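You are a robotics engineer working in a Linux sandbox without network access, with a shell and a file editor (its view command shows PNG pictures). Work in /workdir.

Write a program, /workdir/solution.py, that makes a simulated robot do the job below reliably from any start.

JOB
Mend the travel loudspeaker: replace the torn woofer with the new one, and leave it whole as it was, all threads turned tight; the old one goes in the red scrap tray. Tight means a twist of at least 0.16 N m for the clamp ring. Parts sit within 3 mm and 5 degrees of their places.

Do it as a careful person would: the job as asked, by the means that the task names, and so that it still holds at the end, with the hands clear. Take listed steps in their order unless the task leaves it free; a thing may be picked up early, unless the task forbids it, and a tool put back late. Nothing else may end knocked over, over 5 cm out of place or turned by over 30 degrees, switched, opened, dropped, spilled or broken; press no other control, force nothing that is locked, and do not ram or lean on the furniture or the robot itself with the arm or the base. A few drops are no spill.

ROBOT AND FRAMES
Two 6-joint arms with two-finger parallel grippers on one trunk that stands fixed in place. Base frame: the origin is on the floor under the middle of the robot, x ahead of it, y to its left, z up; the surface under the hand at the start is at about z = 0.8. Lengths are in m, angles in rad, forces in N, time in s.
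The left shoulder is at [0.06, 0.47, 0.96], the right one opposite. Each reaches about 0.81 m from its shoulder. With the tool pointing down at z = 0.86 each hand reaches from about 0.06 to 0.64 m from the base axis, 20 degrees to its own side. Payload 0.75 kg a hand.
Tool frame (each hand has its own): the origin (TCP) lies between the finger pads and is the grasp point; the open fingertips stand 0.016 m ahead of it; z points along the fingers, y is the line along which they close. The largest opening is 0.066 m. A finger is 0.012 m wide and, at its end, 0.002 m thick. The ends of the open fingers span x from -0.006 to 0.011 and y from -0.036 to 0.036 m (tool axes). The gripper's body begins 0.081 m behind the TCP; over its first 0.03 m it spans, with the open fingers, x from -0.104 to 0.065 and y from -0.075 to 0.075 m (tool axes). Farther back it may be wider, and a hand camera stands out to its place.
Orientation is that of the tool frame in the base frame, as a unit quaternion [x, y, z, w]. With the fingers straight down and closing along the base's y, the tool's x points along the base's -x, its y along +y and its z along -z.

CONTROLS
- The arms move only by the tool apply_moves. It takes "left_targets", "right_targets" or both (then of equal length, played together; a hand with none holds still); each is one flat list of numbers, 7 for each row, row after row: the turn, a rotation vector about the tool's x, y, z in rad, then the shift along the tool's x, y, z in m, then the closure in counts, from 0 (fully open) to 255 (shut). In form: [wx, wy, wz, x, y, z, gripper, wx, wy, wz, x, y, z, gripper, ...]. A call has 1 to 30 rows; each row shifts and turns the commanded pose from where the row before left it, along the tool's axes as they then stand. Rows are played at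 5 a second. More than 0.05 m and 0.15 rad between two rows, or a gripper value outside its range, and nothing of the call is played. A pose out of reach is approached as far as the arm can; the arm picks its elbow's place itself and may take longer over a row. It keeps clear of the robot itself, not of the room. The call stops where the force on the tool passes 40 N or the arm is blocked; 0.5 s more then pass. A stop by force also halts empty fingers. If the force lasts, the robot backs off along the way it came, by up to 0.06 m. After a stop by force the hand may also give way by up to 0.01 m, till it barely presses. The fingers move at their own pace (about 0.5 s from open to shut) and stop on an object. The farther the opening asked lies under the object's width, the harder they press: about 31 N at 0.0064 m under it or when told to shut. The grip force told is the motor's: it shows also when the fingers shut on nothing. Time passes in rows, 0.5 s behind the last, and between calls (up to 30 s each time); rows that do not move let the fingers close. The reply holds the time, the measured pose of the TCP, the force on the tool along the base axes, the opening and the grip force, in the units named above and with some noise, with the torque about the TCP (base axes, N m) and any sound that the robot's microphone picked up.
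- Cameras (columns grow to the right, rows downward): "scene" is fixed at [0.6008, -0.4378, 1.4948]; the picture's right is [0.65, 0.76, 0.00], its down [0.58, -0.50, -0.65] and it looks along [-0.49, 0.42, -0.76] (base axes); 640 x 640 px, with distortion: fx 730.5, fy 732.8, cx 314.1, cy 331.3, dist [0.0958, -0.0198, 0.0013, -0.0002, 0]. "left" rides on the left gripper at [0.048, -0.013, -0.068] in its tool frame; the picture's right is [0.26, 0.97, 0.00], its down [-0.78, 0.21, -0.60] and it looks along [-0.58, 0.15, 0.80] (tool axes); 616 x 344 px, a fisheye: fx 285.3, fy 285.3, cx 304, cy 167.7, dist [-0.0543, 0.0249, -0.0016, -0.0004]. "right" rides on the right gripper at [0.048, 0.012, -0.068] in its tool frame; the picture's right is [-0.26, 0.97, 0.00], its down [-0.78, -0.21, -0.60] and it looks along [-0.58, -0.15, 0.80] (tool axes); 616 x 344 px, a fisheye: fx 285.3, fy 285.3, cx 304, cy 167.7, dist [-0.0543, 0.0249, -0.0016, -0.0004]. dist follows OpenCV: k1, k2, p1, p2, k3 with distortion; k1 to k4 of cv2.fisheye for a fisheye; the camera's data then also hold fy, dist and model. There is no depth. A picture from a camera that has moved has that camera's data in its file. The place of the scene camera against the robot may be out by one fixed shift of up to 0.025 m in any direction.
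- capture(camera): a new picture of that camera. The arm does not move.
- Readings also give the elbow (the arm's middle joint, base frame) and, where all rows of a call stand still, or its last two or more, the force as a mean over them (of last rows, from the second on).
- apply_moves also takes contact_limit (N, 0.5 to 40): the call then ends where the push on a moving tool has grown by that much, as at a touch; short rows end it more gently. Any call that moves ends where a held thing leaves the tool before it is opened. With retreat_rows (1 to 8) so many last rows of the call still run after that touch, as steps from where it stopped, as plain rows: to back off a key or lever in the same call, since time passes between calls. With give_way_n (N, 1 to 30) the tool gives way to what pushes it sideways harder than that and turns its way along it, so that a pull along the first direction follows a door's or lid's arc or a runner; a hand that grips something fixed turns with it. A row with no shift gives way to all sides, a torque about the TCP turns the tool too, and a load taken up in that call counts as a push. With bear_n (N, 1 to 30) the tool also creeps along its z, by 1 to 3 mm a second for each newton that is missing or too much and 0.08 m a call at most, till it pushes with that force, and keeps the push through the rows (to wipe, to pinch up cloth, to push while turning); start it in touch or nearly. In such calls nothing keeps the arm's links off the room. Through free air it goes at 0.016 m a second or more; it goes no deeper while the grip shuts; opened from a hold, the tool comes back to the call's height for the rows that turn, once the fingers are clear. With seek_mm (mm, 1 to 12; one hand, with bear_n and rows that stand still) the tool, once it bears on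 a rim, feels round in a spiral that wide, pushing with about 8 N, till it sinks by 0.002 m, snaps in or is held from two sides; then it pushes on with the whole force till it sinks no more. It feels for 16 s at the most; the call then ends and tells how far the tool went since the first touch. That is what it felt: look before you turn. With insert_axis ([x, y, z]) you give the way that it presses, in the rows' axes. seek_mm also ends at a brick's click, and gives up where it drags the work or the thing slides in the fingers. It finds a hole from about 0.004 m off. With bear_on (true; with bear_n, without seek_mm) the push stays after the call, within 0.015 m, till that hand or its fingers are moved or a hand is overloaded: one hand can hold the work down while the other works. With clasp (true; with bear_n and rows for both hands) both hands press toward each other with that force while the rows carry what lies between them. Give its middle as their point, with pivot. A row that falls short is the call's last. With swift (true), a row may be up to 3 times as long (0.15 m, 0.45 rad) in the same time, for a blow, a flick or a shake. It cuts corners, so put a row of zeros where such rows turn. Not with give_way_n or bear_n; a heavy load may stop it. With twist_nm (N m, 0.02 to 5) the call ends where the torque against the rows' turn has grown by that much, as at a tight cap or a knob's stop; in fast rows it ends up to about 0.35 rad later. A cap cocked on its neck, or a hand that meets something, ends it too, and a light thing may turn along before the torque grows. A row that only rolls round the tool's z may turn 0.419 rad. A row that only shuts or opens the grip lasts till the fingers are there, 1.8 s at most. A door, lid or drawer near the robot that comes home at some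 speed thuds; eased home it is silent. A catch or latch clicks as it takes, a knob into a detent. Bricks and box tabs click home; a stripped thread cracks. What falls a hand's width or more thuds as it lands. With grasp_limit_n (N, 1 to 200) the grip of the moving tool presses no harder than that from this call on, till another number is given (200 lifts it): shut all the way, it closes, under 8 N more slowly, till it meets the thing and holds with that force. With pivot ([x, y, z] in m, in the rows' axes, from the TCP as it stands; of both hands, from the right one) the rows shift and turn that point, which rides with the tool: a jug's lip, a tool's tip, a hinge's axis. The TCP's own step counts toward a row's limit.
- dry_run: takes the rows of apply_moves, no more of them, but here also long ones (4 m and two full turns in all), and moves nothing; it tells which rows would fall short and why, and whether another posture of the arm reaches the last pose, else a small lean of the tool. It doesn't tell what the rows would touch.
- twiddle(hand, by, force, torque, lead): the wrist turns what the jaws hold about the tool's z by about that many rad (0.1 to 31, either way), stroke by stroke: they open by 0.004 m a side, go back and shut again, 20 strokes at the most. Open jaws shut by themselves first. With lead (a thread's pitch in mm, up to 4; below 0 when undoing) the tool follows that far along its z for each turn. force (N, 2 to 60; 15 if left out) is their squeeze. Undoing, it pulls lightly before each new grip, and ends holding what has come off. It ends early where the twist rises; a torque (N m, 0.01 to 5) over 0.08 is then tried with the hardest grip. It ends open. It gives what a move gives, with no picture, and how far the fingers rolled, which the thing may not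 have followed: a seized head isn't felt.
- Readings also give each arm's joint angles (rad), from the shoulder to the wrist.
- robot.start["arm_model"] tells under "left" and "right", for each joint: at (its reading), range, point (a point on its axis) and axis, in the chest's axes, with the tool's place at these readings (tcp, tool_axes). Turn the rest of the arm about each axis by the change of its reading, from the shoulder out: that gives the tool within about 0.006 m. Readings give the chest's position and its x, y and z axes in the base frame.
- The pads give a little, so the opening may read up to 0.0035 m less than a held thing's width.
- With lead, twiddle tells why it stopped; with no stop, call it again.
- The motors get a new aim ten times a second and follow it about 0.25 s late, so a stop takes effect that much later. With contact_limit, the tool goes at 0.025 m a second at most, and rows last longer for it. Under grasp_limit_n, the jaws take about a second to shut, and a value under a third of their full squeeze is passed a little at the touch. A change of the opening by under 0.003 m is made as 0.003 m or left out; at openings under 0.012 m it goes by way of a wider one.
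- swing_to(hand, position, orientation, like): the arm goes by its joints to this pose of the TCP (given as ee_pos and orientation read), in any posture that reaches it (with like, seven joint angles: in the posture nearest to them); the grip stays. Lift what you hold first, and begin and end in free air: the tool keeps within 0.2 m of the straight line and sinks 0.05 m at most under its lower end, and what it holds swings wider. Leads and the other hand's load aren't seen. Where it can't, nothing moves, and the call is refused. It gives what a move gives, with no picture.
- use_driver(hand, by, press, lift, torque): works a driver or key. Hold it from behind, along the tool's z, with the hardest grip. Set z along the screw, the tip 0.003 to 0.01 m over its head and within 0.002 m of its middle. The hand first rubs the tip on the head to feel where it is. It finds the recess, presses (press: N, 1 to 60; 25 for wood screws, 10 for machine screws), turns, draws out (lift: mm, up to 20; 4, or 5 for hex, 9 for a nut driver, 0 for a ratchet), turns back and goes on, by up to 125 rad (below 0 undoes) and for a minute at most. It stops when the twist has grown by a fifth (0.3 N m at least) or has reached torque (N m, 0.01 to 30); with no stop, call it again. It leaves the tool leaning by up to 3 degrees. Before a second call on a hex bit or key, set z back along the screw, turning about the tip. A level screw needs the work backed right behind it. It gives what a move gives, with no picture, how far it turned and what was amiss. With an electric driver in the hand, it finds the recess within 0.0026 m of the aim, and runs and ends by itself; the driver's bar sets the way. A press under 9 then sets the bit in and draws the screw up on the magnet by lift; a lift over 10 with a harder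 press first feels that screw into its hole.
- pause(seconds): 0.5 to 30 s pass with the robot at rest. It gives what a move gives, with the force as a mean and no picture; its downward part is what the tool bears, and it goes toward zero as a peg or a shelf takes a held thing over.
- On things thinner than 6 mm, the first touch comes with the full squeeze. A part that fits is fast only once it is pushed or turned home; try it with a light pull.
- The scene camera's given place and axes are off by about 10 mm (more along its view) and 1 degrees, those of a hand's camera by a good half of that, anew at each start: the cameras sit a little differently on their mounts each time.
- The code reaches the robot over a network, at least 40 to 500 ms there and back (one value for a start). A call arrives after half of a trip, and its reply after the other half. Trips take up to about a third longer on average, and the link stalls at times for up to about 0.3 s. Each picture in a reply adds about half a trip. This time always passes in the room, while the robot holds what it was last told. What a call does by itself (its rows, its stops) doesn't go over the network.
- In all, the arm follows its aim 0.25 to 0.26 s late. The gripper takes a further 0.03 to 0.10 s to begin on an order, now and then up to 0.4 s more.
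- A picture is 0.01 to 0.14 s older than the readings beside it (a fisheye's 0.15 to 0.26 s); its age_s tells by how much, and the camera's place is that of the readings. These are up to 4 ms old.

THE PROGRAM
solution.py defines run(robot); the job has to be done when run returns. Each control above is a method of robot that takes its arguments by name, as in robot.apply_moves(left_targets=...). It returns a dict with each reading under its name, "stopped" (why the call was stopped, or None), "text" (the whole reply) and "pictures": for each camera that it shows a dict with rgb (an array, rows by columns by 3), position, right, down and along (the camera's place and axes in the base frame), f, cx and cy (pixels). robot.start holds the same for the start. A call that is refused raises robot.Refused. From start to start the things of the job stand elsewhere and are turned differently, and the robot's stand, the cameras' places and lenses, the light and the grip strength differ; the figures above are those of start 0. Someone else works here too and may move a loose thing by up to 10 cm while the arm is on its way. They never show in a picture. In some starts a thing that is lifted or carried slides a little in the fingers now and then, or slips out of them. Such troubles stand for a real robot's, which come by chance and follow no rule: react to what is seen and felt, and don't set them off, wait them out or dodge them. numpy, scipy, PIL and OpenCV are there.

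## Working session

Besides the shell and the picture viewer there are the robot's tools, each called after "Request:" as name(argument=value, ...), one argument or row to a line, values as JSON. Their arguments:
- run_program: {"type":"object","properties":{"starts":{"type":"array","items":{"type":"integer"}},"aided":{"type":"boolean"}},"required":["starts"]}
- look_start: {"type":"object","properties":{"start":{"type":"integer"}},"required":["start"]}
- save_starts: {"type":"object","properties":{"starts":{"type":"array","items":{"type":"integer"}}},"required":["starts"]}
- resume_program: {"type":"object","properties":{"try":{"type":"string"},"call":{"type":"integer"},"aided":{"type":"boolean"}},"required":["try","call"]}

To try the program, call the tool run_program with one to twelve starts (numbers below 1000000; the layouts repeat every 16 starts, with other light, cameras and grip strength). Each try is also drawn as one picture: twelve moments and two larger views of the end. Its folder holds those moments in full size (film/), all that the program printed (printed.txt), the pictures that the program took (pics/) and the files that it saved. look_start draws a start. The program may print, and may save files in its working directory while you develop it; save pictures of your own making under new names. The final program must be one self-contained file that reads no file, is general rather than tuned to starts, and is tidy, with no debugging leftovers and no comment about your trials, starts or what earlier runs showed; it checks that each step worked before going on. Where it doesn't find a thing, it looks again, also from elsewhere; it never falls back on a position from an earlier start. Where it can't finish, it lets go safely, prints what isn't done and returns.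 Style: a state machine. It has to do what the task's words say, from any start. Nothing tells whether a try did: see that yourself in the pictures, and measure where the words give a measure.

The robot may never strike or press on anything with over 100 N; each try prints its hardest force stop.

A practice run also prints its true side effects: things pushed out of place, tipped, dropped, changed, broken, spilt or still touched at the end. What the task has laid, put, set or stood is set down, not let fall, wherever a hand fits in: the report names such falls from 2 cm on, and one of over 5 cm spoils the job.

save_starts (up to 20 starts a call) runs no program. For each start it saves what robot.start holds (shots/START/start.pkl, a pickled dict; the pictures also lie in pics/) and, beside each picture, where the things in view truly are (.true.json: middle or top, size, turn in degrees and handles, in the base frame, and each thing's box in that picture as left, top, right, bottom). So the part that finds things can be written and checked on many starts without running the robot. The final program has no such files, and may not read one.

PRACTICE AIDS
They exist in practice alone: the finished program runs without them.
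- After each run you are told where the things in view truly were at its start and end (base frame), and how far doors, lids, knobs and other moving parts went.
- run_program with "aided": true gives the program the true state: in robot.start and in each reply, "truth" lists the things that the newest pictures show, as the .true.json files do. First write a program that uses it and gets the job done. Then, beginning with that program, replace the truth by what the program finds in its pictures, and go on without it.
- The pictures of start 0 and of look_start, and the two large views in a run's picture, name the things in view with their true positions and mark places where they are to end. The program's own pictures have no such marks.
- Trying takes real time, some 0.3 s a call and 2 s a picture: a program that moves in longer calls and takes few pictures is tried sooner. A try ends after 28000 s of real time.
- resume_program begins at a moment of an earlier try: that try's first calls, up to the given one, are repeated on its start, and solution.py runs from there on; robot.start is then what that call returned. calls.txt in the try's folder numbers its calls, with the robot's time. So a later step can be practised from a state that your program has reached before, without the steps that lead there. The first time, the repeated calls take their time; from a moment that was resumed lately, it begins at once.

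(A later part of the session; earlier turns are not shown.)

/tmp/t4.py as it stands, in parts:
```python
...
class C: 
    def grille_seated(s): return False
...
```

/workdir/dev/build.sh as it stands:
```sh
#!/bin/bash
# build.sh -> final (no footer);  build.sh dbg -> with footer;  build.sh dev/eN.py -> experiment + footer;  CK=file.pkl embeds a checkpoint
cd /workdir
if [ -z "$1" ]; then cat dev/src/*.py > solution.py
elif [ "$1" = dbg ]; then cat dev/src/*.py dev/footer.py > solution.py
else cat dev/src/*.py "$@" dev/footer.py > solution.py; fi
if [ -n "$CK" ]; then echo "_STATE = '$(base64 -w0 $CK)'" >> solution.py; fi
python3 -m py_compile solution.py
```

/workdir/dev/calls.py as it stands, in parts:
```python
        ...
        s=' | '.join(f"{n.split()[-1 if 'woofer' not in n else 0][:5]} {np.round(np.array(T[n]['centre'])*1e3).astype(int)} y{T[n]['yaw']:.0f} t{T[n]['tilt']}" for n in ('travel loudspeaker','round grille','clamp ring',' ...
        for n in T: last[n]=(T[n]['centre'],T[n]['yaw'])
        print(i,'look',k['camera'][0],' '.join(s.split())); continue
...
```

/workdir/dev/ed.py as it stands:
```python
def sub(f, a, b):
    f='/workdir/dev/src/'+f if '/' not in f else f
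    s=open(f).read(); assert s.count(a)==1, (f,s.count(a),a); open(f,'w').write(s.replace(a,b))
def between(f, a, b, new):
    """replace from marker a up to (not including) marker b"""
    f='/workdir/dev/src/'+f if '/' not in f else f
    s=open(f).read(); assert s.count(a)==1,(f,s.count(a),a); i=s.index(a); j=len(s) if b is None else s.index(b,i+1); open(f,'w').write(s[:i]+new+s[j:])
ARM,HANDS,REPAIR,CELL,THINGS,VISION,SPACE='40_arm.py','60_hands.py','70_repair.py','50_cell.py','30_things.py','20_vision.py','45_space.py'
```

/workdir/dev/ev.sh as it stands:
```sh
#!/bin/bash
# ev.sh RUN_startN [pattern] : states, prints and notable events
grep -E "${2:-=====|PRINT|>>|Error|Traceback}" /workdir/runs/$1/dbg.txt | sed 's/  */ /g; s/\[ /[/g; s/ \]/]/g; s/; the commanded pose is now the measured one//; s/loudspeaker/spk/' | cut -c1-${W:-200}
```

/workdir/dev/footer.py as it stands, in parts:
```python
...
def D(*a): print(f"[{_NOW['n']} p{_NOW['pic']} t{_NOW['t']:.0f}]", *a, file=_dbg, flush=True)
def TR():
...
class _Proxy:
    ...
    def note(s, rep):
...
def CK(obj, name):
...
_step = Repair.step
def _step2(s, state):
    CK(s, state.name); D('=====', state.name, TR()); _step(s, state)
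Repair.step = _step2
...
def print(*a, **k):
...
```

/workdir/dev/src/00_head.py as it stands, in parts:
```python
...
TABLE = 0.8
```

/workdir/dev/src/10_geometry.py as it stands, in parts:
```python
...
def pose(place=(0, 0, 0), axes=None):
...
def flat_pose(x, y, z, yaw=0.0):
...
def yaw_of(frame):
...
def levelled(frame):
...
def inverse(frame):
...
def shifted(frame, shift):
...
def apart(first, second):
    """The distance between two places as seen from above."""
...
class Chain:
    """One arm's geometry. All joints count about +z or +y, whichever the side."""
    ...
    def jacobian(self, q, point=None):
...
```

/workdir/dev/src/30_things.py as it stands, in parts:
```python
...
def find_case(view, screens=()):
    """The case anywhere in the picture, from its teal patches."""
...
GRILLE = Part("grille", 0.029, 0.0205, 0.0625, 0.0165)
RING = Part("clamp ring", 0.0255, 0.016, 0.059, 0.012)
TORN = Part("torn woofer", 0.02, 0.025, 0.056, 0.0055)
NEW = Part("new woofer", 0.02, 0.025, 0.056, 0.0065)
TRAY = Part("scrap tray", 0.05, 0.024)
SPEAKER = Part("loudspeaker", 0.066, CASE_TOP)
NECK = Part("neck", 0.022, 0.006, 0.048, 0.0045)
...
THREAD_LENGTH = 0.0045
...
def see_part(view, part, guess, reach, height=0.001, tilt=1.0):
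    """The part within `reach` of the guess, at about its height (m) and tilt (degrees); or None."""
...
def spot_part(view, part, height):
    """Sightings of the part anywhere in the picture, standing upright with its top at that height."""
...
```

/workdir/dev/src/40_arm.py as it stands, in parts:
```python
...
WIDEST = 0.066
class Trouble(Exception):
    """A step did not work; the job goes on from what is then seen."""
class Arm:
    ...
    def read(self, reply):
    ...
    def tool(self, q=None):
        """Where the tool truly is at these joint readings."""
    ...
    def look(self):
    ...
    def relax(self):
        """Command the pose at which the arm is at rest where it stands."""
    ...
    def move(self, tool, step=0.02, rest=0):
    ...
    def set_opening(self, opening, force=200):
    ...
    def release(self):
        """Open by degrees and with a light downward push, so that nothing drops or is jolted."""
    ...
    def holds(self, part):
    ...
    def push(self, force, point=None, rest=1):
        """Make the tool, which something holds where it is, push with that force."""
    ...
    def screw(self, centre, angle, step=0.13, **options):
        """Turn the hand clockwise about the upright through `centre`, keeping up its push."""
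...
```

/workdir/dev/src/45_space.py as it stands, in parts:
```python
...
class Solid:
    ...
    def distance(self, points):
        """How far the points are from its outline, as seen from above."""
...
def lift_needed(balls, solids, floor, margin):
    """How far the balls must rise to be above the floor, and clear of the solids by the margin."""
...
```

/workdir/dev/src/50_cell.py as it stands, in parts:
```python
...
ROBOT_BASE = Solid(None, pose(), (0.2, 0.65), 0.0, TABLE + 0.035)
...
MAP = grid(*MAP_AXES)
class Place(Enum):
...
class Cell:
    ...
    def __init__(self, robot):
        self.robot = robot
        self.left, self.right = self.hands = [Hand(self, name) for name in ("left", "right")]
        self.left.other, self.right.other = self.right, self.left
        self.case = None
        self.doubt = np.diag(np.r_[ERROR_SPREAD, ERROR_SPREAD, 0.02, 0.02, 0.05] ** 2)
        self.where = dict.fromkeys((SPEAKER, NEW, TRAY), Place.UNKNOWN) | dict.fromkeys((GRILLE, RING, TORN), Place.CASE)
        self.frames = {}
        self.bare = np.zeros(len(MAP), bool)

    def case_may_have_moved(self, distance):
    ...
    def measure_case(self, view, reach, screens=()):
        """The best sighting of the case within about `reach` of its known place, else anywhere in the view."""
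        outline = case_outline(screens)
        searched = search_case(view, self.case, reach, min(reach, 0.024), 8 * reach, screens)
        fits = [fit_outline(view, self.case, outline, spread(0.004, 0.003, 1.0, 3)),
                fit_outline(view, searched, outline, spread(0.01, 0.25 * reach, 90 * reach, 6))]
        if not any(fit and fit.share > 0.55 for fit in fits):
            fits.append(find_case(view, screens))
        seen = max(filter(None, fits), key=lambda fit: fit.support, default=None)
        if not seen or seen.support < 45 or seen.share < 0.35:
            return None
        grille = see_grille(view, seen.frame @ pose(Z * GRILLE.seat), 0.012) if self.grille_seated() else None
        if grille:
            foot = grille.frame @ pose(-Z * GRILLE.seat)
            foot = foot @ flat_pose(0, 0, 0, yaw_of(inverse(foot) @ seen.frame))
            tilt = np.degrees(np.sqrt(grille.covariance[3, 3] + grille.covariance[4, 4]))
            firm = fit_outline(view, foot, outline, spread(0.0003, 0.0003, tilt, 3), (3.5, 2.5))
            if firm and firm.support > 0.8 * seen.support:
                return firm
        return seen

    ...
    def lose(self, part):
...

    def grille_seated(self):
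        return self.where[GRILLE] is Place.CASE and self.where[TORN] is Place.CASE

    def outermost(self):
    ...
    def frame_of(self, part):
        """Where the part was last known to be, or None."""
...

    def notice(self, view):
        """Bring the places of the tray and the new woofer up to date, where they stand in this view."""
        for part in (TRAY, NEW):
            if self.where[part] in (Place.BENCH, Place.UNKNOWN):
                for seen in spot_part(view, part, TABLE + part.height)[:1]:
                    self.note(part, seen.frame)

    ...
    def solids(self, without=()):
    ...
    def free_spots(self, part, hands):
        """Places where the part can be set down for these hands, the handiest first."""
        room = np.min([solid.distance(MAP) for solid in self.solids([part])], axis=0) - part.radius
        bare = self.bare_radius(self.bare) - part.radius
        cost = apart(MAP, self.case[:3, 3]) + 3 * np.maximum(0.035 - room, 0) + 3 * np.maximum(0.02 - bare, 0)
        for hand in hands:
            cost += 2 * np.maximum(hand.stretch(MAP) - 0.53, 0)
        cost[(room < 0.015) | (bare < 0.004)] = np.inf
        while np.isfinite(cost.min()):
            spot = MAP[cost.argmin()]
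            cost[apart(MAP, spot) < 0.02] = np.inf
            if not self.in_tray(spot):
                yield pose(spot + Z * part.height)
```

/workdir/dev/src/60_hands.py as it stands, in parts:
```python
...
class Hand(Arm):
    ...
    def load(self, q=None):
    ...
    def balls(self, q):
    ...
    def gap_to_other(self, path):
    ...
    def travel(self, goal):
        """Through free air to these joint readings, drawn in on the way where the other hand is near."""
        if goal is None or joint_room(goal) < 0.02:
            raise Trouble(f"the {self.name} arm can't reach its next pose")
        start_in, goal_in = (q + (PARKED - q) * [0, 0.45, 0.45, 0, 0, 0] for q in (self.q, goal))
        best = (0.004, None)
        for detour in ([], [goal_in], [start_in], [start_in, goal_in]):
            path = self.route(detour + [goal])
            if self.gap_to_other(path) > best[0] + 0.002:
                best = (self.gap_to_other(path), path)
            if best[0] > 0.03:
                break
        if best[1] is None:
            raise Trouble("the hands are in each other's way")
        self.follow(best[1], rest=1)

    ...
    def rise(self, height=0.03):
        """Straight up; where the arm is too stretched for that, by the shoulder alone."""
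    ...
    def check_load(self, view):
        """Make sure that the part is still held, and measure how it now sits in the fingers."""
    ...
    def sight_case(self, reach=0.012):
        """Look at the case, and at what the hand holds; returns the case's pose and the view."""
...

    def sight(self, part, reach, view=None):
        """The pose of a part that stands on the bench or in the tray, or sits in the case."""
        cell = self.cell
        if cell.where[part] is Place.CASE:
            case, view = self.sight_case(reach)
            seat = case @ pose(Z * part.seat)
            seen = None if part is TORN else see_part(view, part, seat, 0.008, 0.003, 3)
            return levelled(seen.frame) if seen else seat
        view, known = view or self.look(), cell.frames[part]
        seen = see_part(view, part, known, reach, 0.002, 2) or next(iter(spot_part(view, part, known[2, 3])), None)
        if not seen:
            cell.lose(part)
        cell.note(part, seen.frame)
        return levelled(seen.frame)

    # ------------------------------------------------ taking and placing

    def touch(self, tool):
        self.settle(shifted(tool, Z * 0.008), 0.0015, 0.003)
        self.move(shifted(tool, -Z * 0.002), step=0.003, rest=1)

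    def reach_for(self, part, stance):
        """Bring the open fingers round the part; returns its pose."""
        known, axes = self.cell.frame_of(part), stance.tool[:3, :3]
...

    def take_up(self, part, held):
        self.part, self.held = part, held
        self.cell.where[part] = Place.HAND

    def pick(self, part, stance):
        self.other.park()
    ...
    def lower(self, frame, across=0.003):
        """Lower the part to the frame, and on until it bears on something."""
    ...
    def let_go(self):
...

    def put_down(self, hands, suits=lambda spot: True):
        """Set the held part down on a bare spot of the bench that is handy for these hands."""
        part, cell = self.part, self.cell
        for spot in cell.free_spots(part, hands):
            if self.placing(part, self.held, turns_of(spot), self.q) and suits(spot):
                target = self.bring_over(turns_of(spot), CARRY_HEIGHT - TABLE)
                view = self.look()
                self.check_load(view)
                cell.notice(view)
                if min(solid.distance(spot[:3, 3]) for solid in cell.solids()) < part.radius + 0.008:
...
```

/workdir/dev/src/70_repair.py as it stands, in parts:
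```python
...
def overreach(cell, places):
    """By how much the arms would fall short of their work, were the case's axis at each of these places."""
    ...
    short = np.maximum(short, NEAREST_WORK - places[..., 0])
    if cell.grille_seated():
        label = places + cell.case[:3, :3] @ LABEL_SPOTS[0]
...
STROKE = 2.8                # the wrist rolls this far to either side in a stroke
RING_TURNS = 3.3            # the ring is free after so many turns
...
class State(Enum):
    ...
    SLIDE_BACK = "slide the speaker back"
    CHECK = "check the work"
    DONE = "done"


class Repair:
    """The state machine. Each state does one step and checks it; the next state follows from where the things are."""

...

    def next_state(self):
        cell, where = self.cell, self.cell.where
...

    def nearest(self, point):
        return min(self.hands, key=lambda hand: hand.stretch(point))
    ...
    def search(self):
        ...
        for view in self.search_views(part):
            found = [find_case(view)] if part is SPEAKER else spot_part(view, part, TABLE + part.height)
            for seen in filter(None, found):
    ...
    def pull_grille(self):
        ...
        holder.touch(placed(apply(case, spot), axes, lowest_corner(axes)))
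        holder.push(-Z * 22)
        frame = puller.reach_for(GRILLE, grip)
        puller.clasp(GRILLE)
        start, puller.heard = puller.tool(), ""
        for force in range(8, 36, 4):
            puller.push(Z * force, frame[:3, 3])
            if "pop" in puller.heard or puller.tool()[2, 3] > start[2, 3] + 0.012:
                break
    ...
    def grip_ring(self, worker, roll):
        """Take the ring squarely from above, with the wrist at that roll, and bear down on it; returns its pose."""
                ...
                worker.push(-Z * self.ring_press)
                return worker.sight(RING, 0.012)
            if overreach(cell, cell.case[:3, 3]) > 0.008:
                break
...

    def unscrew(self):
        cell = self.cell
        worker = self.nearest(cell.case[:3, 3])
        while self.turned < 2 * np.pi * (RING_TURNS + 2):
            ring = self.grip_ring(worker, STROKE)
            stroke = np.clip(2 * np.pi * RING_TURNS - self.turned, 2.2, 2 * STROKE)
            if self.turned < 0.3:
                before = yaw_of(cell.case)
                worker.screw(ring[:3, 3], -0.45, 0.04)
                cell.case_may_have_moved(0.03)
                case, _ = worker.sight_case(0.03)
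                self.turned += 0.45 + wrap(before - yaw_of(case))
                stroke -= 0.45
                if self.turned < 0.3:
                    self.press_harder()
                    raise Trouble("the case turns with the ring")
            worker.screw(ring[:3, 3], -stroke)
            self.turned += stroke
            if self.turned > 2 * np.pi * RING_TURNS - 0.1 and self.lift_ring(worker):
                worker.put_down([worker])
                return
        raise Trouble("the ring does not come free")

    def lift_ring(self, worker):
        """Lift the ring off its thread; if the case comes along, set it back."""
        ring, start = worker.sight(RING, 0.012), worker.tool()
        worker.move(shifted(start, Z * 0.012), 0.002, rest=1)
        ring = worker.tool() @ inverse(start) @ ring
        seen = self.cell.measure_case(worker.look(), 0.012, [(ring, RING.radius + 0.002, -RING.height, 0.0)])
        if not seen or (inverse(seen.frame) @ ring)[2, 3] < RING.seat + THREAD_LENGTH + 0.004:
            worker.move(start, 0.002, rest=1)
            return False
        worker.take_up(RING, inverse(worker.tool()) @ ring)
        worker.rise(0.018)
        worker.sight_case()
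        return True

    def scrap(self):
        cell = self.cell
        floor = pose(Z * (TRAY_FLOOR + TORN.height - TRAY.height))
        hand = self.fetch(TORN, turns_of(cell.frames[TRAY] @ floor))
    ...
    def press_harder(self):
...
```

```bash
cd /workdir; sed -i "s/for n in T: last\[n\]=(T\[n\]\['centre'\],T\[n\]\['yaw'\])/for n in T: last[n]=(T[n]['centre'],T[n].get('yaw'))/" dev/calls.py; python3 - <<'E'
exec(open('dev/ed.py').read())
# hands
sub(HANDS,'''        best = (0.004, None)
        for detour''','''        best = (min(0.004, self.gap_to_other([self.q]) - 0.005), None)
        for detour''')
between(HANDS,'    def sight(self, part, reach, view=None):','    # ------------------------------------------------ taking and placing','''    def sight(self, part, reach, view=None):
        """The pose of a part that stands on the bench or in the tray, or sits in the case."""
        cell = self.cell
        if cell.where[part] is Place.CASE:
            case, view = self.sight_case(reach)
            seat = case @ pose(Z * part.seat)
            if part is NECK or cell.untouched(part):
                return seat
            seen = see_part(view, part, seat, 0.008, 0.003, 3)
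        else:
            view, known = view or self.look(), cell.frames[part]
            seen = see_part(view, part, known, reach, 0.002, 2) or next(iter(cell.spot(view, part)), None)
            if seen:
                cell.note(part, seen.frame)
        if not seen:
            cell.lose(part)
        return levelled(seen.frame)

''')
sub(HANDS,'''        self.cell.where[part] = Place.HAND
''','''        self.cell.where[part] = Place.HAND
        self.cell.handled.add(part)
''')
sub(CELL,'''        self.frames = {}
''','''        self.frames = {}
        self.handled = {RING}
''')
sub(CELL,'''    def grille_seated(self):
        return self.where[GRILLE] is Place.CASE and self.where[TORN] is Place.CASE
''','''    def untouched(self, part):
        """Whether the part still sits in the case exactly as it was found."""
        return self.where[part] is Place.CASE and part not in self.handled
''')
sub(CELL,"if self.grille_seated() else None","if self.untouched(GRILLE) else None")
sub(REPAIR,"if cell.grille_seated():","if cell.untouched(GRILLE):")
sub(CELL,'''    def notice(self, view):''','''    def spot(self, view, part):
        """Sightings of the part standing on the bench, other than those of what is known to stand there."""
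        others = [self.frame_of(other) for other, place in self.where.items()
                  if other not in (part, TRAY) and place in (Place.BENCH, Place.TRAY)]
        return [seen for seen in spot_part(view, part, TABLE + part.height)
                if part is TRAY or all(apart(seen.frame[:3, 3], other[:3, 3]) > 0.025 for other in others)]

    def notice(self, view):''')
sub(CELL,"for seen in spot_part(view, part, TABLE + part.height)[:1]:","for seen in self.spot(view, part)[:1]:")
sub(CELL,"+ 3 * np.maximum(0.02 - bare, 0)\n","+ 3 * np.maximum(0.02 - bare, 0)\n        cost += 3 * np.maximum(0.05 + part.radius - ROBOT_BASE.distance(MAP), 0)\n")
# repair
between(REPAIR,'    def next_state(self):','    def nearest(self, point):','''    def due(self):
        """The states that are still to be gone through, in their order."""
        cell, where = self.cell, self.cell.where
        self.done -= {state for state, part in FITTING.items() if where[part] is not Place.CASE}
        to_open = State.INSERT not in self.done
        found = where[SPEAKER] is not Place.UNKNOWN
        rules = [(State.PUT_DOWN, any(hand.part for hand in self.hands)),
                 (State.SEARCH, not found),
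                 (State.CALIBRATE, State.CALIBRATE not in self.done),
                 (State.SEARCH, Place.UNKNOWN in where.values()),
                 (State.SLIDE, found and State.PRESS_GRILLE not in self.done
                  and overreach(cell, cell.case[:3, 3]) > 0.008 - self.spare),
                 (State.PULL_GRILLE, to_open and where[GRILLE] is Place.CASE),
                 (State.UNSCREW, to_open and where[RING] is Place.CASE),
                 (State.SCRAP, where[TORN] is not Place.TRAY),
                 *((state, state not in self.done) for state in FITTING),
                 (State.SLIDE_BACK, self.home is not None and apart(self.home[:3, 3], cell.case[:3, 3]) > 0.03),
                 (State.CHECK, State.CHECK not in self.done)]
        return list(dict.fromkeys(state for state, is_due in rules if is_due))

    def run(self):
        effort = Counter()
        for hand in self.hands:
            hand.relax()
        while (due := self.due()) and effort[due[0]] < PATIENCE:
            effort[due[0]] += 1 if self.step(due[0]) else 3
        if due:
            self.give_up()
            print("Not done: " + "; ".join(state.value for state in due) + ".")
        else:
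            print("The loudspeaker is mended.")

    def step(self, state):
        try:
            getattr(self, state.name.lower())()
            return True
        except (Trouble, self.robot.Refused) as trouble:
            print(f"{state.value}: {trouble}")
            self.recover()
            return False

    def attempt(self, action):
        try:
            action()
        except (Trouble, self.robot.Refused) as trouble:
            print(f"while drawing back: {trouble}")

    def recover(self):
        """Bring both hands clear, keeping only what they carry."""
        for hand in self.hands:
            self.attempt(hand.draw_back)
        if self.hands[0].gap_to_other([self.hands[0].q]) < 0.05:
            self.attempt(min(self.hands, key=lambda hand: hand.opening + bool(hand.part)).park)
        for hand in self.hands:
            if not hand.part:
                self.attempt(lambda: hand.set_opening(WIDEST))
        self.cell.case_may_have_moved(0.01)

    def give_up(self):
        for hand in self.hands:
            if hand.part:
                self.attempt(hand.put_down_here)
        for hand in self.hands:
            self.attempt(hand.park)

''')
sub(REPAIR,'''    CHECK = "check the work"
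    DONE = "done"
''','''    CHECK = "check the work"


FITTING = {State.INSERT: NEW, State.SEAT_RING: RING, State.TIGHTEN: RING, State.FIT_GRILLE: GRILLE, State.PRESS_GRILLE: GRILLE}
PATIENCE = 16               # for one state; a pass counts as 1, a failure as 3
''')
sub(HANDS,'''    def put_down(self, hands''','''    def draw_back(self):
        """Let go of whatever isn't being carried, and rise clear of the things."""
        self.relax()
        if self.part and not self.holds(self.part):
            part = self.part
            self.let_go()
            self.cell.where[part] = Place.UNKNOWN
        elif not self.part and self.closure and self.opening > 0.01:
            self.release()
        if lift_needed(self.balls(self.q), self.cell.solids(), TABLE + 0.02, 0.008):
            self.rise()

    def put_down_here(self):
        """Set the held part down on whatever is under it."""
        height = lift_needed(np.array([[*self.load()[:2, 3], TABLE, 0.0]]), self.cell.solids(), TABLE, self.part.radius)
        self.lower(flat_pose(*self.load()[:2, 3], TABLE + height + self.part.height, yaw_of(self.load())))
        self.let_go()
        self.rise()

    def put_down(self, hands''')
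sub(REPAIR,"found = [find_case(view)] if part is SPEAKER else spot_part(view, part, TABLE + part.height)","found = [find_case(view)] if part is SPEAKER else self.cell.spot(view, part)")
sub(REPAIR,'''        for force in range(8, 36, 4):
            puller.push(Z * force, frame[:3, 3])
''','''        for force in range(8, 40, 4):
            while force > 16 and holder.force[2] < 34 and hold_force < 34:
                hold_force += 2
                holder.push(-Z * hold_force)
            puller.push(Z * force, frame[:3, 3])
''')
sub(REPAIR,"        holder.push(-Z * 22)\n","        hold_force = 22\n        holder.push(-Z * hold_force)\n")
sub(REPAIR,'''                return worker.sight(RING, 0.012)
            if overreach''','''                return worker.gripped(RING, ring)
            if overreach''')
sub(HANDS,'''    def take_up(self, part, held):''','''    def gripped(self, part, guess):
        """The pose of a part between the fingers, which hide much of the case."""
        seen = see_part(self.look(), part, guess, 0.008, 0.003, 3)
        if not seen:
            raise Trouble(f"the {part.name} doesn't show between the fingers")
        return levelled(seen.frame)

    def take_up(self, part, held):''')
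between(REPAIR,'    def unscrew(self):','    def scrap(self):','''    def unscrew(self):
        cell = self.cell
        worker = self.nearest(cell.case[:3, 3])
        while self.turned < 2 * np.pi * (RING_TURNS + 2):
            ring = self.grip_ring(worker, STROKE)
            stroke = np.clip(abs(2 * np.pi * RING_TURNS - self.turned), 2.2, 2 * STROKE)
            worker.screw(ring[:3, 3], (0.0 if self.turned else self.break_loose(worker, ring)) - stroke)
            self.turned += stroke
            if self.turned > 2 * np.pi * RING_TURNS - 0.1 and self.lift_ring(worker, ring):
                worker.put_down([worker])
                return
        self.turned = 0.0
        raise Trouble("the ring does not come free")

    def break_loose(self, worker, ring):
        """Undo the ring slowly until it runs lightly; returns how far it has turned."""
        worker.screw(ring[:3, 3], -0.35, 0.04)
        twists = []
        for _ in range(3):
            worker.screw(ring[:3, 3], -0.08, 0.04)
            twists.append(abs(worker.torque[2]))
        if np.mean(twists) > 0.22:
            self.press_harder()
            raise Trouble("the case turns with the ring")
        return 0.35 + 0.08 * len(twists)

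    def lift_ring(self, worker, ring):
        """Lift the ring off its thread; if the case comes along, set it back."""
        ring, start = worker.gripped(RING, ring), worker.tool()
        worker.move(shifted(start, Z * 0.012), 0.002, rest=1)
        ring = worker.tool() @ inverse(start) @ ring
        seen = self.cell.measure_case(worker.look(), 0.012, [(ring, RING.radius + 0.002, -RING.height, 0.0)])
        if not seen or (inverse(seen.frame) @ ring)[2, 3] < RING.seat + THREAD_LENGTH + 0.004:
            worker.move(start, 0.002, rest=1)
            return False
        worker.take_up(RING, inverse(worker.tool()) @ ring)
        self.turned = 0.0
        worker.rise(0.018)
        worker.check_load(worker.look())
        return True

''')
f=open('dev/footer.py').read()
f=f.replace("CK(s, state.name); D('=====', state.name, TR()); _step(s, state)","CK(s, state.name); D('=====', state.name, TR()); return _step(s, state)")
open('dev/footer.py','w').write(f)
E
dev/build.sh dbg
```

```text
(no output)
```

Request:
run_program(
  starts=[1,2,3],
  aided=true,
)

```text
start 1: the program ran to its end; ended at 586 s after 349 calls; force stops 0; side effects: none; picture: runs/049_start1/film.png
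truly, at the start (base frame, m): travel loudspeaker middle [0.316, -0.037, 0.824], turned -57.0 degrees; new woofer middle [0.266, -0.24, 0.812], turned 141.0 degrees; clamp ring middle [0.299, -0.011, 0.851], turned -57.0 degrees; round grille middle [0.299, -0.011, 0.852], turned -57.0 degrees; torn woofer middle [0.299, -0.011, 0.843], turned -57.0 degrees; red scrap tray top [0.29, 0.14, 0.804], turned -87.0 degrees; scrap tray middle [0.29, 0.14, 0.812], turned -87.0 degrees; screw tray middle [0.55, -0.405, 0.804], turned -90.0 degrees; bottom cover middle [0.601, -0.1, 0.802], turned -88.0 degrees; index card middle [0.54, 0.165, 0.801], turned 0.0 degrees; right-channel speaker middle [0.652, -0.392, 0.805], turned -90.0 degrees; fault note middle [0.61, 0.02, 0.802], turned -82.0 degrees
truly, at the end (base frame, m): travel loudspeaker middle [0.317, -0.038, 0.824], turned -57.0 degrees; new woofer middle [0.301, -0.012, 0.843], turned 139.0 degrees; clamp ring middle [0.3, -0.012, 0.851], turned 14.0 degrees; round grille middle [0.3, -0.012, 0.852], turned -57.0 degrees; torn woofer middle [0.294, 0.137, 0.816], turned -55.0 degrees; red scrap tray top [0.291, 0.138, 0.804], turned -87.0 degrees; screw tray middle [0.55, -0.405, 0.804], turned -90.0 degrees; battery link middle [0.574, -0.439, 0.804], turned -82.0 degrees; right-channel speaker middle [0.652, -0.392, 0.805], turned -90.0 degrees; laptop middle [0.613, -0.7, 0.813], turned -90.0 degrees; port board middle [0.682, -0.542, 0.817], turned -90.0 degrees; scrap tray middle [0.291, 0.138, 0.812], turned -87.0 degrees; laptop lid middle [0.611, -0.7, 0.802], turned to -0.0 degrees (shut 0.0, open 125.0); index card middle [0.54, 0.165, 0.801], turned 0.0 degrees
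truly, parts that move: laptop lid turns from 0 (shut) to 125 (open) degrees: -0 at the start, -0 to -0 on the way, -0 at the end; glue drying box power key slides from 0 (shut) to 2 (open) mm: -0 at the start, -0 to -0 on the way, -0 at the end
The loudspeaker is mended.

start 2: the program ran to its end; ended at 778 s after 446 calls; force stops 0; side effects: none; picture: runs/049_start2/film.png
truly, at the start (base frame, m): travel loudspeaker middle [0.403, -0.09, 0.824], turned -89.0 degrees; new woofer middle [0.324, -0.034, 0.812], turned -145.0 degrees; clamp ring middle [0.403, -0.059, 0.851], turned -89.0 degrees; round grille middle [0.403, -0.059, 0.852], turned -89.0 degrees; torn woofer middle [0.403, -0.059, 0.843], turned -89.0 degrees; red scrap tray top [0.32, 0.127, 0.804], turned 135.0 degrees; scrap tray middle [0.32, 0.127, 0.812], turned 135.0 degrees; index card middle [0.59, 0.215, 0.801], turned 0.0 degrees; screw tray middle [0.6, -0.355, 0.804], turned -90.0 degrees; fault note middle [0.66, 0.07, 0.802], turned -82.0 degrees; battery link middle [0.624, -0.389, 0.804], turned -82.0 degrees; rubber stamp middle [0.695, 0.185, 0.833], turned -90.0 degrees; bottom cover middle [0.651, -0.05, 0.802], turned -88.0 degrees
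truly, at the end (base frame, m): travel loudspeaker middle [0.401, -0.086, 0.824], turned -87.0 degrees; new woofer middle [0.4, -0.055, 0.843], turned -145.0 degrees; clamp ring middle [0.4, -0.055, 0.851], turned 50.0 degrees; round grille middle [0.4, -0.055, 0.852], turned -87.0 degrees; torn woofer middle [0.324, 0.125, 0.816], turned 165.0 degrees; red scrap tray top [0.32, 0.127, 0.804], turned 135.0 degrees; screw tray middle [0.6, -0.355, 0.804], turned -90.0 degrees; battery link middle [0.624, -0.389, 0.804], turned -82.0 degrees; laptop middle [0.663, -0.65, 0.813], turned -90.0 degrees; scrap tray middle [0.32, 0.127, 0.812], turned 135.0 degrees; index card middle [0.59, 0.215, 0.801], turned 0.0 degrees; laptop lid middle [0.661, -0.65, 0.802], turned to -0.0 degrees (shut 0.0, open 125.0); right-channel speaker middle [0.702, -0.342, 0.805], turned -90.0 degrees; port board middle [0.732, -0.492, 0.817], turned -90.0 degrees
truly, parts that move: laptop lid turns from 0 (shut) to 125 (open) degrees: -0 at the start, -0 to -0 on the way, -0 at the end; glue drying box power key slides from 0 (shut) to 2 (open) mm: -0 at the start, -0 to -0 on the way, -0 at the end
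check the work: the torn woofer is not where it was
check the work: the torn woofer is not where it was
check the work: the torn woofer is not where it was
check the work: the torn woofer is not where it was
check the work: the torn woofer is not where it was
check the work: the torn woofer is not where it was
Not done: check the work.

start 3: the program ran to its end; ended at 368 s after 206 calls; force stops 1, the hardest at 42 N; side effects: none; picture: runs/049_start3/film.png
truly, at the start (base frame, m): travel loudspeaker middle [0.392, 0.09, 0.824], turned -43.0 degrees; new woofer middle [0.422, -0.028, 0.812], turned -83.0 degrees; clamp ring middle [0.369, 0.111, 0.851], turned -43.0 degrees; round grille middle [0.369, 0.111, 0.852], turned -43.0 degrees; torn woofer middle [0.369, 0.111, 0.843], turned -43.0 degrees; red scrap tray top [0.34, 0.24, 0.804], turned -87.0 degrees; scrap tray middle [0.34, 0.24, 0.812], turned -87.0 degrees; index card middle [0.59, 0.265, 0.801], turned 0.0 degrees; bottom cover middle [0.651, 0.0, 0.802], turned -88.0 degrees; rubber stamp middle [0.695, 0.235, 0.833], turned -90.0 degrees; fault note middle [0.66, 0.12, 0.802], turned -82.0 degrees; ink pad middle [0.75, 0.295, 0.805], turned -90.0 degrees; screw tray middle [0.6, -0.305, 0.804], turned -90.0 degrees
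truly, at the end (base frame, m): travel loudspeaker middle [0.392, 0.089, 0.824], turned -42.0 degrees; new woofer middle [0.422, -0.028, 0.812], turned -83.0 degrees; clamp ring middle [0.369, 0.109, 0.851], turned -42.0 degrees; round grille middle [0.369, 0.11, 0.854], turned -52.0 degrees; torn woofer middle [0.369, 0.11, 0.843], turned -42.0 degrees; red scrap tray top [0.34, 0.24, 0.804], turned -87.0 degrees; scrap tray middle [0.34, 0.24, 0.812], turned -87.0 degrees; screw tray middle [0.6, -0.305, 0.804], turned -90.0 degrees; battery link middle [0.624, -0.339, 0.804], turned -82.0 degrees; laptop middle [0.663, -0.6, 0.813], turned -90.0 degrees; index card middle [0.59, 0.265, 0.801], turned 0.0 degrees; board screw middle [0.614, -0.278, 0.805], turned -50.0 degrees; board screw middle [0.63, -0.282, 0.805], turned 30.0 degrees; board screw middle [0.614, -0.259, 0.805], turned -90.0 degrees; laptop lid middle [0.661, -0.6, 0.802], turned to -0.0 degrees (shut 0.0, open 125.0); board screw middle [0.63, -0.263, 0.805], turned -10.0 degrees
truly, parts that move: laptop lid turns from 0 (shut) to 125 (open) degrees: -0 at the start, -0 to -0 on the way, -0 at the end
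pull the grille off: it found no way there; nothing moved
while drawing back: it found no way there; nothing moved
pull the grille off: the grille has not come off
pull the grille off: the grille has not come off
pull the grille off: the grille has not come off
pull the grille off: the loudspeaker is not where it was
pull the grille off: the grille has not come off
Not done: pull the grille off; unscrew the clamp ring; put the torn woofer in the scrap tray; put the new woofer in; set the clamp ring on its thread; turn the clamp ring tight; set the grille on; press the grille home; check the work.
```

```bash
cd /workdir; W=110 dev/ev.sh 049_start3 "=====|PRINT|>>|push" | head -40; python3 dev/calls.py 049_start3 38 60 left | cut -c1-200; W=120 dev/ev.sh 049_start1 "push|screw|>>|friction" | tail -26
```

```text
[2 p0 t2] ===== SEARCH spk [392 90 824] y-43 t0 | grille [369 111 852] y-43 t0 | ring [369 111 851] y-43 t0 | 
[3 p1 t2] ===== CALIBRATE spk [392 90 824] y-43 t0 | grille [369 111 852] y-43 t0 | ring [369 111 851] y-43 t0
[18 p7 t45] ===== PULL_GRILLE spk [392 90 824] y-43 t0 | grille [369 111 852] y-43 t0 | ring [369 111 851] y-4
[26 p8 t62] push right -22.0 F [-3.3 0.1 24.4] z 854.8
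[36 p10 t76] push left 8.0 F [-0.7 -1. -11.9] z 861.5
[37 p10 t77] push left 12.0 F [-0.5 0.8 -16.5] z 861.6
[38 p10 t78] push left 16.0 F [-0.8 1.3 -17.9] z 861.8
[39 p10 t79] push right -24.0 F [-1.7 -0.5 35.2] z 854.8
[40 p10 t80] push left 20.0 F [-2.7 3.3 -18.9] z 862.3
[41 p10 t81] push left 24.0 F [-2.5 1.6 -19.6] z 863.0
[42 p10 t82] push left 28.0 F [-2.8 -0.5 -20.4] z 863.4
[43 p10 t83] push right -26.0 F [-2.9 -2. 33.1] z 855.0
[44 p10 t84] push right -28.0 F [-1.7 1.7 35.3] z 854.9
[45 p10 t85] >> apply_moves ['heard: pop', 'stopped in row 2 (right hand): the force on the tool passed its li
[45 p10 t85] PRINT pull the grille off: it found no way there; nothing moved
[45 p10 t85] PRINT while drawing back: it found no way there; nothing moved
[50 p10 t97] ===== PULL_GRILLE spk [390 89 824] y-42 t0 | grille [375 103 863] y-48 t25 | ring [368 110 851] y
[59 p11 t118] push right -22.0 F [-4.8 -1.4 25.4] z 854.5
[70 p13 t132] push left 8.0 F [-3.1 0. -1.4] z 861.3
[71 p13 t133] push left 12.0 F [-4. 3. -5.8] z 864.8
[72 p13 t134] push left 16.0 F [-6.4 5.9 -6.2] z 873.8
[72 p13 t134] PRINT pull the grille off: the grille has not come off
[82 p13 t152] ===== PULL_GRILLE spk [391 89 824] y-42 t0 | grille [368 110 854] y-46 t0 | ring [368 110 851] y
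[90 p14 t172] push right -22.0 F [-1.3 -0.7 31.6] z 854.4
[99 p16 t185] push left 8.0 F [-1. 1.2 -2.4] z 863.2
[100 p16 t186] push left 12.0 F [-3.3 0.8 -4.6] z 865.1
[101 p16 t187] push left 16.0 F [-4.3 3.7 -6.8] z 868.5
[102 p16 t188] push right -24.0 F [-3.5 -5. 33.3] z 854.5
[103 p16 t189] push right -26.0 F [-5. -5. 35.5] z 854.6
[104 p16 t190] push left 20.0 F [0.3 -1.1 -2.2] z 893.4
[104 p16 t190] PRINT pull the grille off: the grille has not come off
[113 p16 t205] ===== PULL_GRILLE spk [391 89 824] y-42 t0 | grille [372 104 863] y-47 t23 | ring [368 110 851]
[122 p17 t226] push right -22.0 F [-1.1 -1.3 30.5] z 854.8
[134 p19 t242] push left 8.0 F [-2.5 1.5 -2.6] z 863.6
[135 p19 t243] push left 12.0 F [-3.5 2.5 -6.2] z 868.9
[136 p19 t244] push left 16.0 F [-5.1 5.5 -9.2] z 871.6
[137 p19 t245] push right -24.0 F [-2.2 -2.3 31.8] z 854.9
[138 p19 t246] push right -26.0 F [-1.4 0.4 35.5] z 854.8
[139 p19 t247] push left 20.0 F [-0.7 0.5 -1.] z 896.6
[139 p19 t247] PRINT pull the grille off: the grille has not come off
38 apply l n2 t78 p[361.2 106.2 863.2] q5 -2.30 F[ -1 1 -18] Tz0.07 w56.4
39 apply l n0 t79 p[361.3 106.2 863.4] q5 -2.31 F[ -2 3 -19] Tz0.08 w56.4
40 apply l n2 t80 p[361.4 106.2 863.7] q5 -2.30 F[ -3 3 -19] Tz0.08 w56.4
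41 apply l n2 t81 p[361.4 106.2 864.4] q5 -2.30 F[ -2 2 -20] Tz0.05 w56.4
42 apply l n2 t82 p[361.5 106.2 864.8] q5 -2.29 F[ -3 0 -20] Tz0.08 w56.4
43 apply l n0 t83 p[362. 106. 864.9] q5 -2.29 F[ -1 0 -20] Tz0.14 w56.4
44 apply l n0 t84 p[362.1 106. 865.2] q5 -2.29 F[ -2 1 -20] Tz0.12 w56.4
45 apply l n2 t85 p[370.5 98.5 902.6] q5 -2.30 F[0 0 0] Tz-0.01 w55.8 stopped in row 2 (right hand): the force on the tool passed pop
46 swing l n0 t86 p[369.9 99.8 900.4] q5 -2.30 F[ 0 -2 2] Tz0.00 w55.8
47 apply l n0 t89 p[369.5 100. 899.9] q5 -2.30 F[ 0 -1 0] Tz0.01 w55.8
48 apply l n0 t95 p[369.1 100.4 898.6] q5 -2.30 F[1 0 0] Tz0.00 w55.8
49 apply l n1 t96 p[368.8 101.2 898.3] q5 -2.30 F[-1 3 0] Tz-0.02 w66.0 {'grasp_limit_n': 200}
50 apply l n0 t97 p[368.8 101.1 898.2] q5 -2.30 F[-1 2 1] Tz0.01 w66.0 {'grasp_limit_n': 200}
51 apply l n20 t102 p[ 348.3 469.5 1036.8] q5 -1.44 F[4 0 0] Tz-0.03 w66.0
52 apply l n0 t108 p[ 347.3 469.9 1036. ] q5 -1.44 F[1 0 1] Tz-0.02 w66.0
53 look r louds [390 89 824] y-42 t0 | grill [368 110 854] y-45 t0 | ring [368 110 851] y-42 t0 | torn [368 110 843] y-43 t0 | new [422 -28 812] y-83 t0
54 apply l n0 t110 p[ 347.1 469.9 1036. ] q5 -1.44 F[ 2 -1 1] Tz-0.02 w66.0 {'grasp_limit_n': 200}
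55 swing l n0 t110 p[ 347. 469.9 1036. ] q5 -1.44 F[2 0 0] Tz-0.02 w66.0
56 apply l n0 t113 p[ 346.7 470. 1036.1] q5 -1.44 F[2 0 0] Tz-0.01 w66.0
57 apply l n0 t114 p[ 346.7 470. 1036.1] q5 -1.44 F[2 0 0] Tz-0.01 w66.0
58 apply l n0 t116 p[ 346.5 470. 1036.2] q5 -1.44 F[2 0 0] Tz0.01 w66.0
59 apply l n0 t118 p[ 346.4 470.1 1036.2] q5 -1.44 F[2 0 0] Tz0.02 w66.0
60 apply l n20 t122 p[359.2 117.6 880.5] q5 -2.31 F[0 6 9] Tz0.02 w65.3
[66 p14 t130] screw -0.35 Tz -0.17 F 9.8 z 862.1 w 0.05
[67 p14 t132] screw -0.08 Tz -0.09 F 10.6 z 862.0 w 0.05
[68 p14 t133] screw -0.08 Tz -0.07 F 8.8 z 861.7 w 0.0497
[69 p14 t135] screw -0.08 Tz -0.08 F 12.9 z 861.8 w 0.0497
[71 p14 t144] screw -5.01 Tz -0.1 F 14.0 z 860.9 w 0.0493
[87 p16 t174] screw -5.6 Tz -0.07 F 9.1 z 864.0 w 0.049
[103 p18 t204] screw -5.6 Tz -0.07 F 15.6 z 864.7 w 0.0497
[119 p20 t232] screw -3.93 Tz -0.02 F 12.0 z 867.8 w 0.0493
[216 p41 t369] friction 0.037658430829581466
[230 p43 t399] screw 5.6 Tz 0.08 F 13.8 z 862.9 w 0.049
[246 p45 t431] screw 5.6 Tz 0.05 F 7.0 z 863.9 w 0.05
[262 p47 t462] screw 5.6 Tz 0.08 F 11.2 z 862.3 w 0.049
[277 p49 t488] >> apply_moves ['stopped in row 15 (right hand): the torque grew by the amount asked']
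[278 p49 t488] screw 5.6 Tz 0.02 F -0.1 z 862.0 w 0.0493
[294 p51 t507] screw 0.04 Tz 0.17 F 9.5 z 863.8 w 0.0493
[295 p51 t508] screw 0.04 Tz 0.04 F 14.7 z 863.8 w 0.0493
[296 p51 t509] screw 0.04 Tz 0.24 F 13.2 z 863.7 w 0.0493
[297 p51 t510] screw 0.04 Tz 0.21 F 11.4 z 863.7 w 0.0493
[298 p51 t511] screw 0.04 Tz 0.29 F 11.0 z 863.7 w 0.0493
[299 p51 t512] screw 0.04 Tz 0.29 F 14.2 z 863.6 w 0.0493
[300 p51 t514] screw 0.04 Tz 0.29 F 9.6 z 863.5 w 0.0493
[301 p51 t514] screw 0.04 Tz 0.34 F 13.4 z 863.5 w 0.0493
[341 p59 t572] push left -12.0 F [0.6 0.1 14.] z 880.0
[342 p59 t574] push left -16.0 F [0.3 0.7 21.7] z 879.9
[343 p59 t575] >> apply_moves ['heard: snap']
[343 p59 t575] push left -20.0 F [-1.3 3.2 24.5] z 878.9
```

```bash
cd /workdir; W=60 dev/ev.sh 049_start2 "=====" | tail -14
```

```text
[342 p58 t580] ===== PRESS_GRILLE spk [401 -86 824] y-87 t0 
[355 p60 t598] ===== CHECK spk [401 -86 824] y-87 t0 | grill
[362 p61 t613] ===== SEARCH spk [401 -86 824] y-87 t0 | gril
[370 p65 t628] ===== CHECK spk [401 -86 824] y-87 t0 | grill
[377 p66 t642] ===== SEARCH spk [401 -86 824] y-87 t0 | gril
[385 p70 t657] ===== CHECK spk [401 -86 824] y-87 t0 | grill
[392 p71 t671] ===== SEARCH spk [401 -86 824] y-87 t0 | gril
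[400 p75 t686] ===== CHECK spk [401 -86 824] y-87 t0 | grill
[407 p76 t700] ===== SEARCH spk [401 -86 824] y-87 t0 | gril
[415 p80 t714] ===== CHECK spk [401 -86 824] y-87 t0 | grill
[422 p81 t728] ===== SEARCH spk [401 -86 824] y-87 t0 | gril
[430 p85 t743] ===== CHECK spk [401 -86 824] y-87 t0 | grill
[437 p86 t757] ===== SEARCH spk [401 -86 824] y-87 t0 | gril
[446 p90 t778] ===== END spk [401 -86 824] y-87 t0 | grille 
```

```bash
cd /workdir; cat > /tmp/t5.py <<'E'
exec(open('/workdir/dev/lab.py').read())
for run,a,b in (('049_start3',35,45),('043_start1',38,44)):
    LOG,V=pickle.load(open(f'/workdir/runs/{run}/log.pkl','rb'))
    ch=Chain([.06,.47,.96]); sg=np.array([-1,1,1,-1,1,-1])
    for i,(m,k,r) in enumerate(LOG,1):
        if a<=i<=b and 'left_targets' in k:
            q=np.delete(r['left_joint angles'],2)*sg; J=ch.jacobian(q)
            print(i,'F',np.array(r['left_force']),'tau',J.T@np.r_[r['left_force'],r['left_ft_torque']],'q',np.round(q,3).tolist())
E
python3 /tmp/t5.py
```

```text
35 F [ 2.7 -2.1  0.5] tau [ 0.39 -0.46 -1.21  0.19 -0.52 -0.02] q [-0.937, 0.387, 1.749, 0.201, 0.761, 2.302]
36 F [ -0.7  -1.  -11.9] tau [-0.56  5.74  3.63 -0.32  0.61  0.06] q [-0.937, 0.387, 1.749, 0.202, 0.761, 2.3]
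37 F [ -0.5   0.8 -16.5] tau [ 0.14  7.96  5.42 -0.4   1.04 -0.06] q [-0.937, 0.387, 1.749, 0.202, 0.761, 2.3]
38 F [ -0.8   1.3 -17.9] tau [ 0.17  8.71  6.09 -0.46  1.25 -0.05] q [-0.937, 0.386, 1.749, 0.201, 0.761, 2.304]
40 F [ -2.7   3.3 -18.9] tau [ 0.09  9.36  7.28 -0.63  1.73 -0.09] q [-0.937, 0.386, 1.749, 0.199, 0.761, 2.304]
41 F [ -2.5   1.6 -19.6] tau [-0.38  9.58  6.99 -0.78  1.46 -0.07] q [-0.939, 0.386, 1.749, 0.206, 0.763, 2.299]
42 F [ -2.8  -0.5 -20.4] tau [-1.09  9.96  6.86 -0.96  1.32 -0.06] q [-0.939, 0.384, 1.749, 0.208, 0.763, 2.295]
45 F [-0.3  0.1  0.5] tau [-0.09 -0.31 -0.17  0.   -0.07  0.  ] q [-0.937, 0.316, 1.733, 0.22, 0.757, 2.299]
38 F [0.5 0.4 0.8] tau [ 0.32 -0.24 -0.02  0.17  0.2   0.07] q [-1.203, 0.635, 1.321, 0.29, 1.049, 2.142]
39 F [ 0.9 -2.7 -8.4] tau [-0.26  4.4   1.92 -0.45 -0.2   0.08] q [-1.203, 0.634, 1.321, 0.291, 1.049, 2.14]
40 F [  0.7  -0.8 -16.9] tau [ 0.14  8.92  4.9  -0.78  0.19 -0.01] q [-1.204, 0.634, 1.321, 0.291, 1.049, 2.14]
41 F [  0.1   0.1 -20. ] tau [ 0.08 10.73  6.23 -0.92  0.53  0.  ] q [-1.204, 0.634, 1.321, 0.293, 1.049, 2.142]
42 F [ -2.5  -0.2 -20.7] tau [-1.23 11.31  6.79 -1.42  0.74  0.02] q [-1.204, 0.634, 1.321, 0.293, 1.049, 2.142]
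43 F [ -1.6   3.6 -21.8] tau [ 0.02 12.01  7.91 -1.21  1.23  0.05] q [-1.204, 0.634, 1.318, 0.297, 1.052, 2.145]
44 F [ -5.3   5.3 -15.2] tau [-1.3   8.61  6.63 -1.44  1.48 -0.04] q [-1.206, 0.625, 1.311, 0.302, 1.059, 2.145]
```

```bash
cd /workdir; python3 dev/calls.py 049_start3 44 49 right | cut -c1-120; python3 - <<'E'
import pickle
LOG,V=pickle.load(open('/workdir/runs/049_start3/log.pkl','rb'))
print(LOG[44][2]['stopped']); print([l for l in LOG[44][2]['text'].split('\n') if not l.startswith(('left_','right_','chest'))])
E
W=100 dev/ev.sh 049_start1 "push|pop" | head -9;  W=100 dev/ev.sh 049_start2 "push|pop|snap"; python3 dev/pic.py 049_start2 61 62
```

```text
44 apply r n2 t84 p[402.4 77.1 852.5] q5 1.77 F[-2 2 35] Tz-0.06 w0.0
45 apply r n0 t85 p[403.2 76.7 852.6] q5 1.77 F[-1 -1 0] Tz-0.02 w0.0 stopped in row 2 (right hand): the force on the to
46 swing r n0 t86 p[402.8 76.6 852.6] q5 1.77 F[-2 -1 -1] Tz-0.11 w0.0
47 apply r n9 t89 p[403.9 75.8 879.4] q5 1.84 F[ 1 0 -1] Tz-0.04 w0.0
48 apply r n27 t95 p[ 348.1 -469.8 1045.2] q5 1.50 F[2 0 0] Tz0.00 w0.0
49 apply r n0 t96 p[ 347.9 -469.9 1045.1] q5 1.50 F[ 2 -1 0] Tz0.01 w0.0 {'grasp_limit_n': 200}
stopped in row 2 (right hand): the force on the tool passed its limit at 42 N (the readings are from after the stop); the commanded pose is now the measured one
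['t: 85.3', "left joints allow a turn about the tool's z of: [0.698, -5.236]", 'heard: pop', 'stops so far: 1, the hardest at 42 N', 'stopped in row 2 (right hand): the force on the tool passed its limit at 42 N (the readings are from after the stop); the commanded pose is now the measured one']
[24 p8 t49] push right -22.0 F [-1.2 3.6 27.3] z 854.7
[35 p10 t75] push left 8.0 F [-0.1 0.2 -8.6] z 859.5
[36 p10 t76] push left 12.0 F [1.1 0.9 -16.3] z 859.5
[37 p10 t77] push left 16.0 F [-0.9 2.7 -20.7] z 859.8
[38 p10 t78] push right -24.0 F [-2.9 2.1 31.4] z 855.1
[39 p10 t79] push right -26.0 F [-2.3 3. 34.8] z 855.0
[40 p10 t80] >> apply_moves ['heard: pop']
[40 p10 t80] push left 20.0 F [-4.3 5.8 -13.6] z 868.7
[341 p59 t572] push left -12.0 F [0.6 0.1 14.] z 880.0
[25 p8 t56] push right -22.0 F [-6.3 -2.4 24.7] z 857.4
[38 p10 t82] >> apply_moves ['heard: pop']
[38 p10 t82] push left 8.0 F [-3.3 4. -5.] z 865.8
[350 p59 t592] push right -12.0 F [1.7 1.6 16.8] z 880.0
[351 p59 t594] push right -16.0 F [1.4 1.7 23.8] z 879.8
[352 p59 t595] >> apply_moves ['heard: snap']
[352 p59 t595] push right -20.0 F [3. 1.8 30.1] z 878.8
```

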